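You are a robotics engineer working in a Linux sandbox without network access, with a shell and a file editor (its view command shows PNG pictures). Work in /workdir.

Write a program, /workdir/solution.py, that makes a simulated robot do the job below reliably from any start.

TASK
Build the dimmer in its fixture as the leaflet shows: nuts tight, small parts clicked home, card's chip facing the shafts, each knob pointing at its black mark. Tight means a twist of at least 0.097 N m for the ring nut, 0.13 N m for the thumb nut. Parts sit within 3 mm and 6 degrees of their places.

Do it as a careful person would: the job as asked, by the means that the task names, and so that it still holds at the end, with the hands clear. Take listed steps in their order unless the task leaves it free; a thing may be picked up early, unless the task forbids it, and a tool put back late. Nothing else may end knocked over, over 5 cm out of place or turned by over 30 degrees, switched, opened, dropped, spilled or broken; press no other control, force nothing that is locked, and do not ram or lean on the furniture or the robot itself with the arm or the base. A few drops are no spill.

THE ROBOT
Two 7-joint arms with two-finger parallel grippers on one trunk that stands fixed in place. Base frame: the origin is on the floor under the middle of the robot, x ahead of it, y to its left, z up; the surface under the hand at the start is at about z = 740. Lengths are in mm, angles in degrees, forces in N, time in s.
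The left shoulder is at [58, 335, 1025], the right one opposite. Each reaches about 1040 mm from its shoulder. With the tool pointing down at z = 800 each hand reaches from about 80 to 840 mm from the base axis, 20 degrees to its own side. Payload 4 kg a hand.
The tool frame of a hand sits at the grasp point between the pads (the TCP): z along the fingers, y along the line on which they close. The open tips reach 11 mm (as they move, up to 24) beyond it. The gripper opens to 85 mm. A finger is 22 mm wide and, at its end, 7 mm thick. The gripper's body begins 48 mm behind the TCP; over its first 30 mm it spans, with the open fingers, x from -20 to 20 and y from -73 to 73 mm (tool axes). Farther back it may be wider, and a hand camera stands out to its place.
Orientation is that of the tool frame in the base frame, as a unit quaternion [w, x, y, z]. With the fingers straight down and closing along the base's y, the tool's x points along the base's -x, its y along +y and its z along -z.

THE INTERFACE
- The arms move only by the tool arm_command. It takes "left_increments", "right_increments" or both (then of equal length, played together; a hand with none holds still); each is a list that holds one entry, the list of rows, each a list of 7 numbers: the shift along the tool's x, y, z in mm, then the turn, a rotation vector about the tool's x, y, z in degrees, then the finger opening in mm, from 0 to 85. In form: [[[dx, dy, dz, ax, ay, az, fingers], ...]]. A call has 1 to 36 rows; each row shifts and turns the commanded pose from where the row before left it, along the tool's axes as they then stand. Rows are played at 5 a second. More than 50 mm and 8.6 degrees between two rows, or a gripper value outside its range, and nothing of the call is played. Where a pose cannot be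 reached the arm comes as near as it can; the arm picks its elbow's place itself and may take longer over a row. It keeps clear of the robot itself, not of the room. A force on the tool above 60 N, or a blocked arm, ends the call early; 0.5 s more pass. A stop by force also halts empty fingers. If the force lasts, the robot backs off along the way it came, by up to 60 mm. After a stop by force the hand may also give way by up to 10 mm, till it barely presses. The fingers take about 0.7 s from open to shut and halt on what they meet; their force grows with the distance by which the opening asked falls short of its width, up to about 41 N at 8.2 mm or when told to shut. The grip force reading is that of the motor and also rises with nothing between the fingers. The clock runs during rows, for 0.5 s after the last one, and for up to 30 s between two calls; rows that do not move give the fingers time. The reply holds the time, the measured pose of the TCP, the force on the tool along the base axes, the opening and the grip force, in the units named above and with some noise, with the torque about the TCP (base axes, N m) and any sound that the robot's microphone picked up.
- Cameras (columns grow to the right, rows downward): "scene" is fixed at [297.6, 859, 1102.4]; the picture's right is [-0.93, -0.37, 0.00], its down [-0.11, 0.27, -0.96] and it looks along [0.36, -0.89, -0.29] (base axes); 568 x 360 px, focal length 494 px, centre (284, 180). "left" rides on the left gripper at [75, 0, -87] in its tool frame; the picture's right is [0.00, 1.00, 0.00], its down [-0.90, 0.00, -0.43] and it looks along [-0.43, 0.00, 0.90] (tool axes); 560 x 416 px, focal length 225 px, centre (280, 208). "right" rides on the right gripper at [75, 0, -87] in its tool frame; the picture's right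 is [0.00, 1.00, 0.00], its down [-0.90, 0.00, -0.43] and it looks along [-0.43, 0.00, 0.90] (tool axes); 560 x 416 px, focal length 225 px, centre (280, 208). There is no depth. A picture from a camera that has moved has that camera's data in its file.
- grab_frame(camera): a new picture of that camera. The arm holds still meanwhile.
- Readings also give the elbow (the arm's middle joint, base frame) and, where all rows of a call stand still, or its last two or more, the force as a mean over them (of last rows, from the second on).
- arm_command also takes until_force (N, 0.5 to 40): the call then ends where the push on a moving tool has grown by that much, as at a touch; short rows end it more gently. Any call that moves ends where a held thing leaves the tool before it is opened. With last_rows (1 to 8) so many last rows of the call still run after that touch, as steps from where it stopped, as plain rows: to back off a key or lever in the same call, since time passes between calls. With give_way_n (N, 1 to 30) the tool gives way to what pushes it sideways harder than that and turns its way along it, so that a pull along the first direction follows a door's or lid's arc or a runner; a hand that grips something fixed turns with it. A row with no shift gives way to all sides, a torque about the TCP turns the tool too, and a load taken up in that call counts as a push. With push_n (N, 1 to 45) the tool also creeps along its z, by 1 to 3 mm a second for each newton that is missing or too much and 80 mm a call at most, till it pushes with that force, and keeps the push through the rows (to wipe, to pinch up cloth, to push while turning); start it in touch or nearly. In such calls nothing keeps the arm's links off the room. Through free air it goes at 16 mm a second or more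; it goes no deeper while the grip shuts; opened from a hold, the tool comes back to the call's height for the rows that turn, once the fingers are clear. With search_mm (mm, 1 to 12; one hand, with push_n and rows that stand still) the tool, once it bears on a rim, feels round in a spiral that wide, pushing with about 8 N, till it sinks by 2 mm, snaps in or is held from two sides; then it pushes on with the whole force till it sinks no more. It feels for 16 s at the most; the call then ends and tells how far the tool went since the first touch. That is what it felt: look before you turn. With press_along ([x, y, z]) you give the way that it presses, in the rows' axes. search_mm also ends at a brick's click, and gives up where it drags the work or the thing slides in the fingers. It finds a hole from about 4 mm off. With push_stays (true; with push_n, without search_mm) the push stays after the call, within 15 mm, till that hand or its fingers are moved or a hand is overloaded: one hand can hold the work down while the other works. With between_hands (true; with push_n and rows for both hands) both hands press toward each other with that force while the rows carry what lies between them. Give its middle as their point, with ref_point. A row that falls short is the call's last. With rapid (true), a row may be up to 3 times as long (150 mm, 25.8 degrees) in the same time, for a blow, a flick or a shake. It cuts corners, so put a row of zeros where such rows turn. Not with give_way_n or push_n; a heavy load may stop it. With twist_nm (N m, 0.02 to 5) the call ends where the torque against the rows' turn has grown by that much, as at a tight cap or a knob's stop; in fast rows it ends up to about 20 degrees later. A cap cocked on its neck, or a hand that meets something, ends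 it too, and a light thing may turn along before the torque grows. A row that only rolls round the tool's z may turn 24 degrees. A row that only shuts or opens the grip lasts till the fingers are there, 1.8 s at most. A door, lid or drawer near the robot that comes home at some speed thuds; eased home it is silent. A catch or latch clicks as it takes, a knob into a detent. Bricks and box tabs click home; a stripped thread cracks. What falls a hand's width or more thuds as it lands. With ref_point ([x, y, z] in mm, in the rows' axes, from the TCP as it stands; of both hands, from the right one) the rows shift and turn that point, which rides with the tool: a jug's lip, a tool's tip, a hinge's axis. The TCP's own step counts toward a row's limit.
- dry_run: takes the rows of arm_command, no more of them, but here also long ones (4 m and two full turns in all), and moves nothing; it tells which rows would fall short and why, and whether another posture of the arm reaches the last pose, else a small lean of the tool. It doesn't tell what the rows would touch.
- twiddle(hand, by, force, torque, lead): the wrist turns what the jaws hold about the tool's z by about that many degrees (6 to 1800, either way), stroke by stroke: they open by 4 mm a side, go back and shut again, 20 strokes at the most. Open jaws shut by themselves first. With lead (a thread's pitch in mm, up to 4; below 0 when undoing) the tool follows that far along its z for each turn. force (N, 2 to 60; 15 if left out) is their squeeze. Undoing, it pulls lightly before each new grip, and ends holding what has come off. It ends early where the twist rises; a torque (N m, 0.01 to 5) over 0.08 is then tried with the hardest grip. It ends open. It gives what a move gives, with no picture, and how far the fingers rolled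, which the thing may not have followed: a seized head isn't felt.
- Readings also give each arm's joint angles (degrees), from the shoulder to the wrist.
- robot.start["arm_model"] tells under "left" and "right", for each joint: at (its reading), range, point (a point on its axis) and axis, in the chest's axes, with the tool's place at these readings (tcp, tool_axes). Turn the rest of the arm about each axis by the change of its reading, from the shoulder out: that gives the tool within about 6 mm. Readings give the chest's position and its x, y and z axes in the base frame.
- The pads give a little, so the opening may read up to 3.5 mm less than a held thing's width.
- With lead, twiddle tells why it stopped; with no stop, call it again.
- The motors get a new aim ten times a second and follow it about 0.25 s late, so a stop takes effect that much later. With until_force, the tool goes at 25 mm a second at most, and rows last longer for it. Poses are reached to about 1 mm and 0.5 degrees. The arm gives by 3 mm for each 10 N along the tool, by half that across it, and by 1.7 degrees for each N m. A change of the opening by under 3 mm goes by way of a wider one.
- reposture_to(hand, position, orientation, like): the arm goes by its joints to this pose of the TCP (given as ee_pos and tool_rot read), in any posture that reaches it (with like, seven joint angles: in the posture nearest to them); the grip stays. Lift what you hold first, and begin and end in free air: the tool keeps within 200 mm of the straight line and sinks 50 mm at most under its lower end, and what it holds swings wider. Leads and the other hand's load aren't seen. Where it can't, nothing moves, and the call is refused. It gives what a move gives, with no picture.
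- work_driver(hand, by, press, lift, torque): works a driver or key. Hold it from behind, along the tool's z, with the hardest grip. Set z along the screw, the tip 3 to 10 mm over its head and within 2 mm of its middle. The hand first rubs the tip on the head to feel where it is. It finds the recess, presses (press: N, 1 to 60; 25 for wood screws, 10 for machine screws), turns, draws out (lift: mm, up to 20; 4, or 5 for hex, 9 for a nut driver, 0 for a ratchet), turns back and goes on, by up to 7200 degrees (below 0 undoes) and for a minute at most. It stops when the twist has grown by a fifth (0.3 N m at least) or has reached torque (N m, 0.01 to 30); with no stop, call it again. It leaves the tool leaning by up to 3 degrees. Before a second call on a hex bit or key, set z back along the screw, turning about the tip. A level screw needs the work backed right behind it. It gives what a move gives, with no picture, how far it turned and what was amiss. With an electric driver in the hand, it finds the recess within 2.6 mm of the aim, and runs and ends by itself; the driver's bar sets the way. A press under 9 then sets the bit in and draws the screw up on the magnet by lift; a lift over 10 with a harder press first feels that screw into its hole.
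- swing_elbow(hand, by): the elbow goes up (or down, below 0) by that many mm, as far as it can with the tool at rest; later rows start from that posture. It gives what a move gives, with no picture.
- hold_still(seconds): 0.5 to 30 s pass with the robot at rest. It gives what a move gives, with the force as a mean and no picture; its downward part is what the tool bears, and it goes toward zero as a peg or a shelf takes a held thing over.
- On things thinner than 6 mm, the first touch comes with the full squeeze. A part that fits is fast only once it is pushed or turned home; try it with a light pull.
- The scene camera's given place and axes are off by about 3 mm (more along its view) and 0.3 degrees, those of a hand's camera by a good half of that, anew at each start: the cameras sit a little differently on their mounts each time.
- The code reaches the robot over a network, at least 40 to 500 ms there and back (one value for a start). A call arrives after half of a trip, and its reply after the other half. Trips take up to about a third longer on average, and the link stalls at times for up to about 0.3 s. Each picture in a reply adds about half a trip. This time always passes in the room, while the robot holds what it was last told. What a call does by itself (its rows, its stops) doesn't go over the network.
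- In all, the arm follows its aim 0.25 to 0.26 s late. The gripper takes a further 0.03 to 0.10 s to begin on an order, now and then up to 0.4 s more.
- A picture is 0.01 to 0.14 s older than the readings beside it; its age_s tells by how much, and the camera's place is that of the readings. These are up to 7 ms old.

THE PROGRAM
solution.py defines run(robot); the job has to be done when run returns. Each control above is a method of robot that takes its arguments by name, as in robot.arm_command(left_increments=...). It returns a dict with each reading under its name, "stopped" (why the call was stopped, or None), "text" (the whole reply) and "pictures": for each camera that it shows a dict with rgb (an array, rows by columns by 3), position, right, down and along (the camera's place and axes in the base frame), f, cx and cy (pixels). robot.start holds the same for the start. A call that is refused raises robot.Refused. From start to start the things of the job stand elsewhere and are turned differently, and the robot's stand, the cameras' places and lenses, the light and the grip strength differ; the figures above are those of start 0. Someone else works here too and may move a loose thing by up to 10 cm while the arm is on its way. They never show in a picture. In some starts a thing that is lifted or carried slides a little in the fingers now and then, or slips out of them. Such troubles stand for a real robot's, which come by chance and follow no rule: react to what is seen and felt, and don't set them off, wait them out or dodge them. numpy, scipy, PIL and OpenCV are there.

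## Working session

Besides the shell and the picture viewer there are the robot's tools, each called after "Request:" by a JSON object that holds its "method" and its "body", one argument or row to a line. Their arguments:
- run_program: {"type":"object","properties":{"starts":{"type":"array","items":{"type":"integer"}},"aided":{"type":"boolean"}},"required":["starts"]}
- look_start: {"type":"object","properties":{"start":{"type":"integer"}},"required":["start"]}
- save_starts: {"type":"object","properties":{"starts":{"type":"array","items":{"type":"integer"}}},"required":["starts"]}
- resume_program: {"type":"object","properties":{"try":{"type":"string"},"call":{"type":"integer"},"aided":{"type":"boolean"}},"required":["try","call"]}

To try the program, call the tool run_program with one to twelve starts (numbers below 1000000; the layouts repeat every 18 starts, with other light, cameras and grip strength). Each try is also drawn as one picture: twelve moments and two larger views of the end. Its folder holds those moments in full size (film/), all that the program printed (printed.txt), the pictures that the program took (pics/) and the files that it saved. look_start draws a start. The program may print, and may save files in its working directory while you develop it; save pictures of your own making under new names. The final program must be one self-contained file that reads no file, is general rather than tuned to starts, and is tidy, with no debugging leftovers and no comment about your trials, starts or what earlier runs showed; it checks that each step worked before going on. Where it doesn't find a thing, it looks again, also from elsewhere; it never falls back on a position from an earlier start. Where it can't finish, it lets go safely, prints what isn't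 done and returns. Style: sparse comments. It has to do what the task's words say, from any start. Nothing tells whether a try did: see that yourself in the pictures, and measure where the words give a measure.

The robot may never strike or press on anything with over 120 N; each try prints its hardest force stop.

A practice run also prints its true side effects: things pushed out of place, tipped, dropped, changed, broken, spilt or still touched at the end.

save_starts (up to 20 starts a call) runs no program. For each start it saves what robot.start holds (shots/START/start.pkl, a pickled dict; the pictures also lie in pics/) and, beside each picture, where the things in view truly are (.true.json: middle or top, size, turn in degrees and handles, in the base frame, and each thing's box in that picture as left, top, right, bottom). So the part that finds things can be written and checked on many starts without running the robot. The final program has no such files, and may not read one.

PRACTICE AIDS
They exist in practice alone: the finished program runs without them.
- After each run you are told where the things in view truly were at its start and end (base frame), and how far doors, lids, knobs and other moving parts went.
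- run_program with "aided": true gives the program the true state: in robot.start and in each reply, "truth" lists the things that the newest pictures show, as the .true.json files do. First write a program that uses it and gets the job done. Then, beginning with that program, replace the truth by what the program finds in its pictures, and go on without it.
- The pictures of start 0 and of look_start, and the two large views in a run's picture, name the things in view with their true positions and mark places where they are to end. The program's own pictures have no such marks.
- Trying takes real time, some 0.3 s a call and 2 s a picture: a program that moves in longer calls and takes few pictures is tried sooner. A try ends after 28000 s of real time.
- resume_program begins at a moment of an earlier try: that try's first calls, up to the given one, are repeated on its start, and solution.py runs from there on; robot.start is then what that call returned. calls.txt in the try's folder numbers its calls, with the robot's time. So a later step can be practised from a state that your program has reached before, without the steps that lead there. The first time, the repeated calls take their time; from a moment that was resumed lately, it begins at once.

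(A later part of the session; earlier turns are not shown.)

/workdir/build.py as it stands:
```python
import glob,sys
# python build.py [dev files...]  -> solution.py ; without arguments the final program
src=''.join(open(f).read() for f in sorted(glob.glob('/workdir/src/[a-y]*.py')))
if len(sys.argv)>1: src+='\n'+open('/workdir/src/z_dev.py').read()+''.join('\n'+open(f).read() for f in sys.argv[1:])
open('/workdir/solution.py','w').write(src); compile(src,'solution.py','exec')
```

```bash
cd /workdir && python build.py && python lint.py; wc solution.py; awk 'length>120' solution.py | wc -l; diff -r src src_v25 && echo same; grep -n '#' solution.py | head -60; grep -n 'open(\|imwrite\|save\|truth' solution.py
```

```text
unused local i in together
unused local xx in edges
unused local xy in edges
unused local yy in edges
unused local steep in edges
unused local T in support
unused local others in support
unused local shape in fit
unused local others in fit
unused local T in turned
unused local thing in on_floor
unused local chart in slab_guesses
unused local face in slab_guesses
unused local near in find_large
unused local roll in fit_askew
unused local x in floor_under
unused local y in floor_under
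unused local p in lambda
unused local middle in find_fallen
unused local near in find_fallen
undefined self in top
unused local arm in assembly
unused local slotted in set_aside
unused globals {'DOME', 'run', 'MARK'}
attrs on own objects not defined set()
  2097  12752 101838 solution.py
0
same
18:# ---------------------------------------------------------------- geometry
98:# ---------------------------------------------------------------- arms
102:GIVE = 0.8  # mm for each N that the tool presses down with
277:# ---------------------------------------------------------------- shapes
465:# ---------------------------------------------------------------- pictures
727:# ---------------------------------------------------------------- parts and grips
1005:# ---------------------------------------------------------------- finding things
1302:        thing.score -= max(0, *(outlined(T @ pose(Y * y)) for y in (-32, 32)))  # a stripe that goes on is no fuse
1306:        thing.score = 0.0  # its ends look alike; only the thread tells them apart
1345:# ---------------------------------------------------------------- the job
1383:# Places to look from, beside the fixture: x, y outward, height, yaw, lean.
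1399:    # ------------------------------------------------------------ moving
1480:    # ------------------------------------------------------------ looking
1610:    # ------------------------------------------------------------ planning
1697:    # ------------------------------------------------------------ fetching
1723:            # A fuse that fell back may lie askew on its holder; it shows well only on the bench.
1833:    # ------------------------------------------------------------ fitting
1887:        # The back of a finger at the fuse's end would brush the card and pull it out.
1969:                margin = max(margin - 0.05, 1.1)  # weak fingers slip before the twist gets that high
2031:    # ------------------------------------------------------------ recovering
```

```bash
cd /workdir && sed -n 1,520p solution.py
```

```text
"""Builds the four-channel dimmer in its fixture. Lengths in mm, angles in degrees, forces in N."""
import dataclasses
import functools
import itertools

import cv2
import numpy as np
from scipy.spatial.transform import Rotation

X, Y, Z = np.eye(3)
FLIP = np.diag([-1.0, 1.0, -1.0])


class Trouble(Exception):
    """A step did not work."""


# ---------------------------------------------------------------- geometry

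def rot(v):
    return cv2.Rodrigues(np.radians(np.asarray(v, float)))[0]


def rotvec(R):
    return Rotation.from_matrix(R[:3, :3]).as_rotvec(degrees=True)


def pose(p=(0, 0, 0), R=np.eye(3)):
    T = np.eye(4)
    T[:3, :3], T[:3, 3] = R, p
    return T


def flat(x, y, z, yaw=0.0):
    return pose((x, y, z), rot(Z * yaw))


def inv(T):
    return pose(-T[:3, :3].T @ T[:3, 3], T[:3, :3].T)


def apply(T, P):
    return np.asarray(P, float) @ T[:3, :3].T + T[:3, 3]


def shifted(T, d):
    return pose(T[:3, 3] + d, T[:3, :3])


def apart(A, B):
    return np.linalg.norm(A[:2, 3] - B[:2, 3])


def unit(v):
    return v / (np.sqrt((v * v).sum(-1, keepdims=True)) + 1e-9)


def wrap(a):
    return (a + 180) % 360 - 180


def heading(v):
    return np.degrees(np.arctan2(v[1], v[0]))


def around(angles):
    a = np.radians(angles)
    return np.stack([np.cos(a), np.sin(a), 0 * a], -1)


def lattice(*ticks):
    return np.array(list(itertools.product(*ticks)), float)


def cross(a, b):
    return a[..., [1, 2, 0]] * b[..., [2, 0, 1]] - a[..., [2, 0, 1]] * b[..., [1, 2, 0]]


def between(a, b):
    return np.degrees(np.arccos(np.clip(unit(a) @ unit(b), -1, 1)))


def swing(a, b):
    """The shortest rotation vector that takes direction a to b."""
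    return unit(cross(a, b)) * between(a, b)


def downward(p, yaw=0.0, lean=0.0, toward=0.0):
    """A tool pose with the fingers down, their tips leaning in the direction toward."""
    return pose(p, rot(rot(Z * toward) @ -Y * lean) @ rot(Z * yaw) @ FLIP)


def tip_depth(opening):
    """How far the finger tips reach beyond the TCP."""
    return np.sqrt(57.1 ** 2 - (opening / 2 - 4.9) ** 2) - 32.4


# ---------------------------------------------------------------- arms

UPPER_ARM, FOREARM, HAND = 420.8, 314.4, 309.5
REACH = 729.0
GIVE = 0.8  # mm for each N that the tool presses down with


def cut_short(reply):
    return reply["stopped"] or "out of reach" in reply["text"]


class Arm:
    def __init__(self, robot, name):
        self.robot, self.name = robot, name
        self.side = 1 if name == "left" else -1
        chest = np.array(robot.start["chest position"], float)
        joints = np.array(robot.start["arm_model"][name]["point"], float)
        self.shoulder = chest + [joints[0, 0], joints[0, 1], joints[1, 2]]
        self.fingers, self.fixture, self.load, self.held, self.sounds = 85.0, None, None, 0.0, ""
        self.read(robot.start)
        self.aim, self.cramped = self.now, False
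        self.eye = Eye(robot.start["pictures"][name], self.now, self.width)

    def read(self, reply):
        w, x, y, z = reply[self.name + "_tool_rot"]
        self.now = pose(reply[self.name + "_ee_pos"], Rotation.from_quat([x, y, z, w]).as_matrix())
        self.joints = reply[self.name + "_joint angles"]
        self.width = reply[self.name + "_width"]
        self.force = np.array(reply[self.name + "_force"], float)
        self.sounds += str(reply.get("heard") or "")
        self.reply = reply
        return reply

    @property
    def at(self):
        return self.now[:3, 3]

    def bearing(self, p):
        return heading(p - self.shoulder)

    def stretch(self, T):
        return np.linalg.norm(T[:3, 3] - HAND * T[:3, 2] - self.shoulder)

    def wrist_angles(self, T):
        """The wrist's bend, the hand's roll (0 in mid range), and whether the wrist has to flip over to get there."""
        span = T[:3, 3] - HAND * T[:3, 2] - self.shoulder
        d, along = np.linalg.norm(span), unit(span)
        a = min((UPPER_ARM ** 2 - FOREARM ** 2 + d * d) / (2 * d), UPPER_ARM)
        up = rot(along * -12 * self.side) @ unit(Z - along * along[2])
        forearm = unit(span - a * along - np.sqrt(UPPER_ARM ** 2 - a * a) * up)
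        across = unit(cross(cross(along, up), forearm))
        inward, aside = -across @ T[:3, 2], cross(forearm, across) @ T[:3, 2]
        return between(forearm, T[:3, 2]), heading(T[:3, :3].T @ forearm), inward < 0.25 and abs(aside) < 0.42

    def reaches(self, T, limit=REACH):
        if not 330 < self.stretch(T) <= limit:
            return False
        bend, roll, flipped = self.wrist_angles(T)
        return 18 < bend < 110 and abs(roll) < 163 and not flipped

    def eased(self, T, limit=REACH - 4):
        """T, leaned just enough to be within reach."""
        axis = rot(Z * self.bearing(T[:3, 3])) @ -Y
        for lean in range(60):
            out = pose(T[:3, 3], rot(axis * lean) @ T[:3, :3])
            if self.stretch(out) <= limit:
                break
        return out

    def over(self, p, yaw, opening):
        """The most upright pose that has the finger tips at p."""
        R = self.eased(downward(p + Z * tip_depth(opening), yaw), REACH)[:3, :3]
        return pose(p - R[:, 2] * tip_depth(opening), R)

    def split(self, T, winding=0.0):
        """T's orientation as a lean and a yaw, the yaw counted along the roll joint's range."""
        lean = swing(-Z, T[:3, 2])
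        yaw = heading((rot(-lean) @ T[:3, :3] @ FLIP)[:, 0])
        middle = self.bearing(T[:3, 3]) + 180 + winding + wrap(self.wrist_angles(T)[1] - winding)
        return lean, middle + wrap(yaw - middle)

    def path(self, targets, speed):
        """Poses a row apart along straight lines through the targets, from the commanded pose."""
        path = [self.aim]
        lean1, yaw1 = self.split(self.aim, -self.side * self.joints[6])
        for T in targets:
            lean0, yaw0, (lean1, yaw1) = lean1, yaw1, self.split(T)
            if np.linalg.norm(rotvec(inv(path[-1]) @ T)) < 20 and apart(T, path[-1]) < 35:
                yaw1 = yaw0 + wrap(yaw1 - yaw0)
            turn = np.hypot(np.linalg.norm(lean1 - lean0), yaw1 - yaw0)
            start = path[-1][:3, 3]
            n = int(np.ceil(max(np.linalg.norm(T[:3, 3] - start) / speed, turn / 7.5, 0.1) - 1e-3))
            for s in np.arange(1, n + 1) / n:
                R = rot(lean0 + s * (lean1 - lean0)) @ rot(Z * (yaw0 + s * (yaw1 - yaw0))) @ FLIP
                path.append(pose(start + s * (T[:3, 3] - start), R))
        return path

    def rows(self, targets, fingers=None, speed=45.0, rest=0):
        self.fingers = self.fingers if fingers is None else float(np.clip(fingers, 0, 85))
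        path = self.path(targets, speed)
        steps = [inv(a) @ b for a, b in zip(path, path[1:])]
        return [[*map(float, T[:3, 3]), *map(float, rotvec(T)), self.fingers] for T in steps] + [self.still()] * rest

    def still(self):
        return [0.0] * 6 + [self.fingers]

    def follow(self, rows, reply, pushing=False):
        """Keeps track of the commanded pose, which the tool misses by a little each time."""
        self.read(reply)
        for row in rows:
            self.aim = self.aim @ pose(row[:3], rot(row[3:6]))
        miss = inv(self.aim) @ self.now
        far, turn = self.error(self.aim)
        self.cramped |= f"{self.name} hand out of reach" in reply["text"] and far + turn > 6 or self.joints[5] < -30
        if "on the row's line" in reply["text"] and any(rows[0][:3]):
            way = unit(np.array(rows[0][:3]))
            self.aim = self.aim @ pose(way * (way @ miss[:3, 3]))
        elif cut_short(reply) or "now the measured" in reply["text"]:
            self.aim = self.now
        elif pushing:
            self.aim = shifted(self.now, -Z * GIVE * self.force[2])
        elif np.linalg.norm(self.force) < 3 and not any(rows[-1][:6]):
            share = 0.35 if far < 2 and turn < 1 else 0.8
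            self.aim = self.aim @ pose(share * miss[:3, 3], rot(share * rotvec(miss)))

    def play(self, rows, **options):
        for i in range(0, len(rows), 36):
            reply = self.robot.arm_command(**{self.name + "_increments": [rows[i:i + 36]]}, **options)
            self.follow(rows[i:i + 36], reply, "push_n" in options)
            if cut_short(reply):
                break
        return self.reply

    def go(self, *targets, fingers=None, speed=45.0, rest=0, **options):
        return self.play(self.rows(targets, fingers, speed, rest), **options)

    def error(self, T):
        return np.linalg.norm(T[:3, 3] - self.at), np.linalg.norm(rotvec(inv(self.now) @ T))

    def settle(self, T, within=0.8, tries=3, **options):
        """Goes to T and corrects what the tool misses it by."""
        for _ in range(tries):
            self.go(T, rest=3, **options)
            far, turn = self.error(T)
            if self.reply["stopped"] or (far < within and turn < 0.8):
                break

    def go_home(self):
        """Rises, and takes the posture that the arm had at the start."""
        position, orientation, like = (self.robot.start[f"{self.name}_{key}"]
                                       for key in ("ee_pos", "tool_rot", "joint angles"))
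        self.go(self.eased(shifted(self.aim, Z * (position[2] - self.at[2]))), speed=20, rest=2)
        self.cramped = False
        self.read(self.robot.reposture_to(hand=self.name, position=position, orientation=orientation, like=like))
        self.aim = self.now

    def grip(self, fingers):
        self.fingers = float(fingers)
        return self.play([self.still()] * 2)

    def look(self):
        picture = self.robot.grab_frame(camera=self.name)["pictures"][self.name]
        self.eye.mounts = self.eye.mounts[-14:] + [inv(self.now) @ camera_pose(picture)]
        return View(self.eye, picture, self.width)


def together(moves, rest=0):
    """Plays the rows of both arms at once; moves maps each arm to its rows."""
    n = max(map(len, moves.values())) + rest
    for i in range(0, n, 36):
        piece = {arm: (rows + [arm.still()] * n)[i:min(i + 36, n)] for arm, rows in moves.items()}
        reply = next(iter(moves)).robot.arm_command(**{arm.name + "_increments": [piece[arm]] for arm in moves})
        for arm in moves:
            arm.follow(piece[arm], reply)
        if cut_short(reply):
            break
    return reply


# ---------------------------------------------------------------- shapes

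class Shape:
    """Edges to look for, and the boxes and upright cylinders that hide them or stand in the way."""

    def __init__(self, step=2.0):
        self.step = step
        self.points, self.tangents, self.radii = np.zeros((0, 3)), np.zeros((0, 3)), np.zeros(0)
        self.boxes, self.cylinders = np.zeros((0, 6)), np.zeros((0, 5))

    def edge(self, points, tangents, radius=0.0):
        self.points = np.vstack([self.points, points])
        self.tangents = np.vstack([self.tangents, np.broadcast_to(tangents, points.shape)])
        self.radii = np.append(self.radii, np.broadcast_to(radius, len(points)))
        return self

    def line(self, a, b, radius=0.0):
        a, b = np.array(a, float), np.array(b, float)
        n = int(np.clip(np.linalg.norm(b - a) / self.step - 1, 1, 24))
        return self.edge(np.linspace(a, b, n + 2)[1:-1], unit(b - a), radius)

    def rod(self, a, b, radius):
        return self.line(a, b, radius).line(a, b, -radius)

    def shoulder(self, z, r, rounding):
        out = around(np.arange(24) * 15)
        return self.edge(Z * z + r * out, cross(Z, out), rounding).edge(Z * z + r * out, cross(Z, out), -rounding)

    def frame(self, x, y, hx, hy, z):
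        for s in (-1, 1):
            self.line((x + s * hx, y - hy, z), (x + s * hx, y + hy, z))
            self.line((x - hx, y + s * hy, z), (x + hx, y + s * hy, z))
        return self

    def circle(self, x, y, z, r, span=180):
        n = int(max(8, np.radians(2 * span) * r / self.step))
        out = around(span * ((2 * np.arange(n) + 1) / n - 1))
        return self.edge((x, y, z) + r * out, cross(Z, out))

    def box(self, x, y, hx, hy, z0, z1, edges="top"):
        self.boxes = np.vstack([self.boxes, [x, y, (z0 + z1) / 2, hx, hy, (z1 - z0) / 2]])
        if "top" in edges:
            self.frame(x, y, hx, hy, z1)
        if "foot" in edges:
            self.frame(x, y, hx, hy, z0)
        if "sides" in edges:
            for a, b in itertools.product((-hx, hx), (-hy, hy)):
                self.line((x + a, y + b, z0), (x + a, y + b, z1))
        return self

    def cylinder(self, x, y, r, z0, z1, edges="top sides"):
        self.cylinders = np.vstack([self.cylinders, [x, y, (z0 + z1) / 2, r, (z1 - z0) / 2]])
        if "top" in edges:
            self.circle(x, y, z1, r)
        if "foot" in edges:
            self.circle(x, y, z0, r)
        if "sides" in edges:
            self.rod((x, y, z0), (x, y, z1), r)
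        return self

    def outline(self, eye):
        """The edge points, those of round sides moved out to where the eye sees them."""
        return self.points + unit(cross(self.tangents, self.points - eye)) * self.radii[:, None]

    def hides(self, eye, P, margin=-0.35):
        D = eye - P
        D = np.where(abs(D) < 1e-6, 1e-6, D)[:, None]
        off = self.boxes[:, :3] - P[:, None]
        half = np.maximum(self.boxes[:, 3:] + margin, 0.05)
        a, b = (off - half) / D, (off + half) / D
        hit = (np.maximum(np.minimum(a, b).max(2), 0) < np.minimum(np.maximum(a, b).min(2), 1)).any(1)
        off = self.cylinders[:, :3] - P[:, None]
        r, half = self.cylinders[:, 3] + margin, self.cylinders[:, 4] + margin
        dd, od = (D[..., :2] ** 2).sum(2), (off * D)[..., :2].sum(2)
        chord = np.sqrt(np.maximum(od * od - dd * ((off[..., :2] ** 2).sum(2) - r * r), 0))
        a, b = (off[..., 2] - half) / D[..., 2], (off[..., 2] + half) / D[..., 2]
        enter = np.maximum(np.maximum((od - chord) / dd, np.minimum(a, b)), 0)
        return hit | (enter < np.minimum((od + chord) / dd, np.maximum(a, b))).any(1)

    def distance(self, P):
        """From each point to the nearest solid; below 0 inside."""
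        out = abs(P[:, None] - self.boxes[:, :3]) - self.boxes[:, 3:]
        off = P[:, None] - self.cylinders[:, :3]
        rim = np.stack([np.hypot(off[..., 0], off[..., 1]), abs(off[..., 2])], 2) - self.cylinders[:, 3:]
        return np.hstack([np.linalg.norm(np.maximum(d, 0), axis=2) + np.minimum(d.max(2), 0)
                          for d in (out, rim)]).min(1)

    def solids(self):
        """For each solid, points along its rims and corners."""
        found = []
        for x, y, z, hx, hy, hz in self.boxes:
            rims = Shape(3.0).box(x, y, hx, hy, z - hz, z + hz, "top foot sides")
            found.append(np.vstack([rims.points, (x, y, z) + CORNERS * (hx, hy, hz)]))
        for x, y, z, r, hz in self.cylinders:
            found.append(Shape(3.0).cylinder(x, y, r, z - hz, z + hz, "top foot").points)
        return found

    def skin(self):
        return np.vstack(self.solids)

    def bounds(self):
        return self.skin.min(0), self.skin.max(0)

    def radius(self):
        return np.linalg.norm(self.skin[:, :2], axis=1).max()


CORNERS = lattice((-1, 1), (-1, 1), (-1, 1))


@functools.lru_cache(maxsize=None)
def gripper(opening):
    """The hand in its tool frame."""
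    shape, half, tip = Shape(), opening / 2, tip_depth(opening)
    for s in (-1, 1):
        shape.box(0, s * (half + 3.5), 11, 3.5, tip - 38, tip, "")
        shape.box(0, s * (half + 9.5), 7.5, 3, tip - 46, tip - 7.5, "")
        shape.box(0, s * (half + 7.5), 13.5, 6.5, tip - 60, tip - 40, "")
        shape.box(0, s * (half + 23), 13.5, 9, tip - 60, tip - 45, "")
    shape.box(0, 0, 20, 52 + half / 2, -80, tip - 60, "")
    return shape.box(0, 0, 42, 60, -200, -78, "").box(70, 0, 28, 25, -120, -97, "")


CHANNELS = {"red": 60.0, "yellow": 20.0, "green": -20.0, "blue": -60.0}
SHAFT_X, LENS_X, STUD_Y = -10.0, 18.0, 100.0
PINS = ((17, 78), (-17, 78), (17, -70), (-17, -78))


def fixture_shape():
    shape = Shape(5.0).box(0, 0, 49.5, 144.3, 0, 6).box(0, 0, 37.7, 123.5, 6, 12).box(0, 0, 28.8, 114.6, 12, 14)
    for x, y in itertools.product((-40, 40), (-135, 135)):
        shape.circle(x, y, 7.4, 3)
    for x, y in PINS:
        shape.cylinder(x, y, 3.4, 14, 20).cylinder(x, y, 1.6, 20, 27, "")
    for y in (-STUD_Y, STUD_Y):
        shape.cylinder(0, y, 4.25, 14, 42).cylinder(0, y, 2.0, 42, 57, "")
    return shape


def board_shape():
    shape = Shape(3.5).box(0, 0, 24, 85, 0, 1.6)
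    for x, y in PINS:
        shape.circle(x, y, 1.6, 2)
    for y in CHANNELS.values():
        shape.box(SHAFT_X, y, 8.3, 8.3, 1.6, 13, "").cylinder(SHAFT_X, y, 8.25, 13, 21.8, "top")
        shape.cylinder(SHAFT_X, y, 3.8, 21.8, 35.5, "sides").cylinder(SHAFT_X, y, 3, 35.5, 49)
    shape.box(13, 40, 10.3, 12.5, 1.6, 8.5).box(13, 0, 3.8, 15, 1.6, 8.4).frame(13, 0, 1.5, 12.8, 8.4)
    return shape.box(13, -28, 6, 3, 1.6, 9, "").box(13, -52, 6, 3, 1.6, 9, "")


def cover_shape():
    shape = Shape(4.0).box(0, 0, 29, 113, 0, 30, "top foot sides")
    for y in CHANNELS.values():
        shape.circle(SHAFT_X, y, 30, 4.2).circle(SHAFT_X, y, 30, 11.75, 125).circle(SHAFT_X, y, 30, 13.8, 125)
        shape.circle(LENS_X, y, 30, 3.9).circle(LENS_X, y, 30, 6.6).circle(LENS_X, y, 30, 8.9)
    return shape.circle(0, STUD_Y, 30, 3).circle(0, -STUD_Y, 30, 3)


def tray_shape():
    shape = Shape(3.0).box(0, 0, 45, 90, 0, 4).box(25, 45, 3.8, 15, 4, 11)
    for y in (-67.5, -22.5, 22.5, 67.5):
        shape.cylinder(-25, y, 7.2, 4, 9.5, "top").circle(-25, y, 9.5, 4.1)
    return shape.box(25, -33, 6, 3, 4, 15, "").box(25, -57, 6, 3, 4, 15, "")


def fuse_shape():
    shape = Shape(0.8).box(0, 0, 2.2, 16, -2.2, 2.2, "").rod((0, -10, 0), (0, 10, 0), 3)
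    for s in (-1, 1):
        shape.rod((0, 10 * s, 0), (0, 16 * s, 0), 2.6).line((-2, 16 * s, 1), (2, 16 * s, 1))
        shape.line((-2, 10 * s, 2.6), (2, 10 * s, 2.6))
    return shape


FIXTURE, BOARD, COVER, TRAY, FUSE = fixture_shape(), board_shape(), cover_shape(), tray_shape(), fuse_shape()
RELAY = Shape().box(0, 0, 7.5, 9.5, 3, 18, "top foot sides").box(0, 0, 0.1, 0.1, 0, 3, "")
CARD = Shape().box(0, 0, 0.8, 12, 0, 19, "top foot sides").box(-1.8, 0, 1, 6, 9, 17, "")
THUMB_NUT = Shape().cylinder(0, 0, 8.7, 4, 12, "top foot sides").cylinder(0, 0, 5, 0, 4, "").circle(0, 0, 12, 2.7)
RING_NUT = Shape(1.5).cylinder(0, 0, 7.3, 0, 9, "top foot sides").circle(0, 0, 9, 4.1)
LENS = Shape(1.5).cylinder(0, 0, 3.6, 0, 6, "sides").circle(0, 0, 0, 3.3).cylinder(0, 0, 5.85, 6, 15, "foot sides")
LENS.shoulder(15.4, 3.1, 2.5).cylinder(0, 0, 4.7, 15, 17.8, "")
DOME = Shape().cylinder(0, 0, 5.7, 14.9, 15).cylinder(0, 0, 4.7, 15, 17.8)
KNOB = Shape().cylinder(0, 0, 10.1, 0, 17, "foot sides").cylinder(0, 0, 9.4, 17, 18, "top")


# ---------------------------------------------------------------- pictures

BENCH, BENCH_TINT = np.array([600.0, 0.0, 740.0]), np.array([0.665, 1.0, 1.22])
HUES = {"red": (-28, 35, 0.25), "orange": (-62, -28, 0.25), "yellow": (-108, -62, 0.14), "green": (-168, -108, 0.2),
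        "blue": (95, 138, 0.3), "bench": (138, 185, 0.16)}
LABEL = {name: k for k, name in enumerate(["other", "pale", "dark", "hidden", *HUES])}


def coloured(labels, colours):
    return np.isin(labels, [LABEL[name] for name in colours])


def camera_pose(picture):
    u, _, vt = np.linalg.svd(np.stack([picture["right"], picture["down"], picture["along"]], 1))
    return pose(picture["position"], u @ vt)


class Eye:
    """A camera: its given mount, how it truly sits and magnifies, and the gains that undo its colour cast."""

    def __init__(self, picture, tool, opening=None):
        self.mounts = [inv(tool) @ camera_pose(picture)]
        self.errors, self.gains = np.zeros(7), np.ones(3)
        rgb = picture["rgb"][View(self, picture, opening).pixels(BENCH + X * 90 + grid(170, 5) * (1, 2.2, 1))] + 1.0
        if len(rgb) > 50:
            blueness = rgb[:, 2] / rgb[:, 0]
            bench = np.median(rgb[blueness >= np.median(blueness)], 0)
            self.gains = BENCH_TINT * max(bench[1], 120) / bench

    @property
    def mount(self):
        turns = [rotvec(inv(self.mounts[0]) @ T) for T in self.mounts]
        return pose(np.median([T[:3, 3] for T in self.mounts], 0), self.mounts[0][:3, :3] @ rot(np.median(turns, 0)))


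class View:
    def __init__(self, eye, picture, opening=None):
        self.eye, self.rgb, self.opening, self.on_hand = eye, picture["rgb"], opening, opening is not None
        self.given, self.given_f = camera_pose(picture), picture["f"]
        self.centre = np.array([picture["cx"], picture["cy"]]) - 0.5
        self.tool = self.given @ inv(eye.mount)
        self.size = np.array(self.rgb.shape[1::-1])

    @property
    def camera(self):
        return self.given @ pose(self.eye.errors[:3], rot(self.eye.errors[3:6]))

    @property
    def f(self):
        return self.given_f * (1 + self.eye.errors[6] / 100)

    def smooth(self):
        balanced = np.minimum(self.rgb * self.eye.gains, 255 * self.eye.gains.min())
        return cv2.GaussianBlur(balanced.astype(np.float32), (0, 0), 0.6)
```

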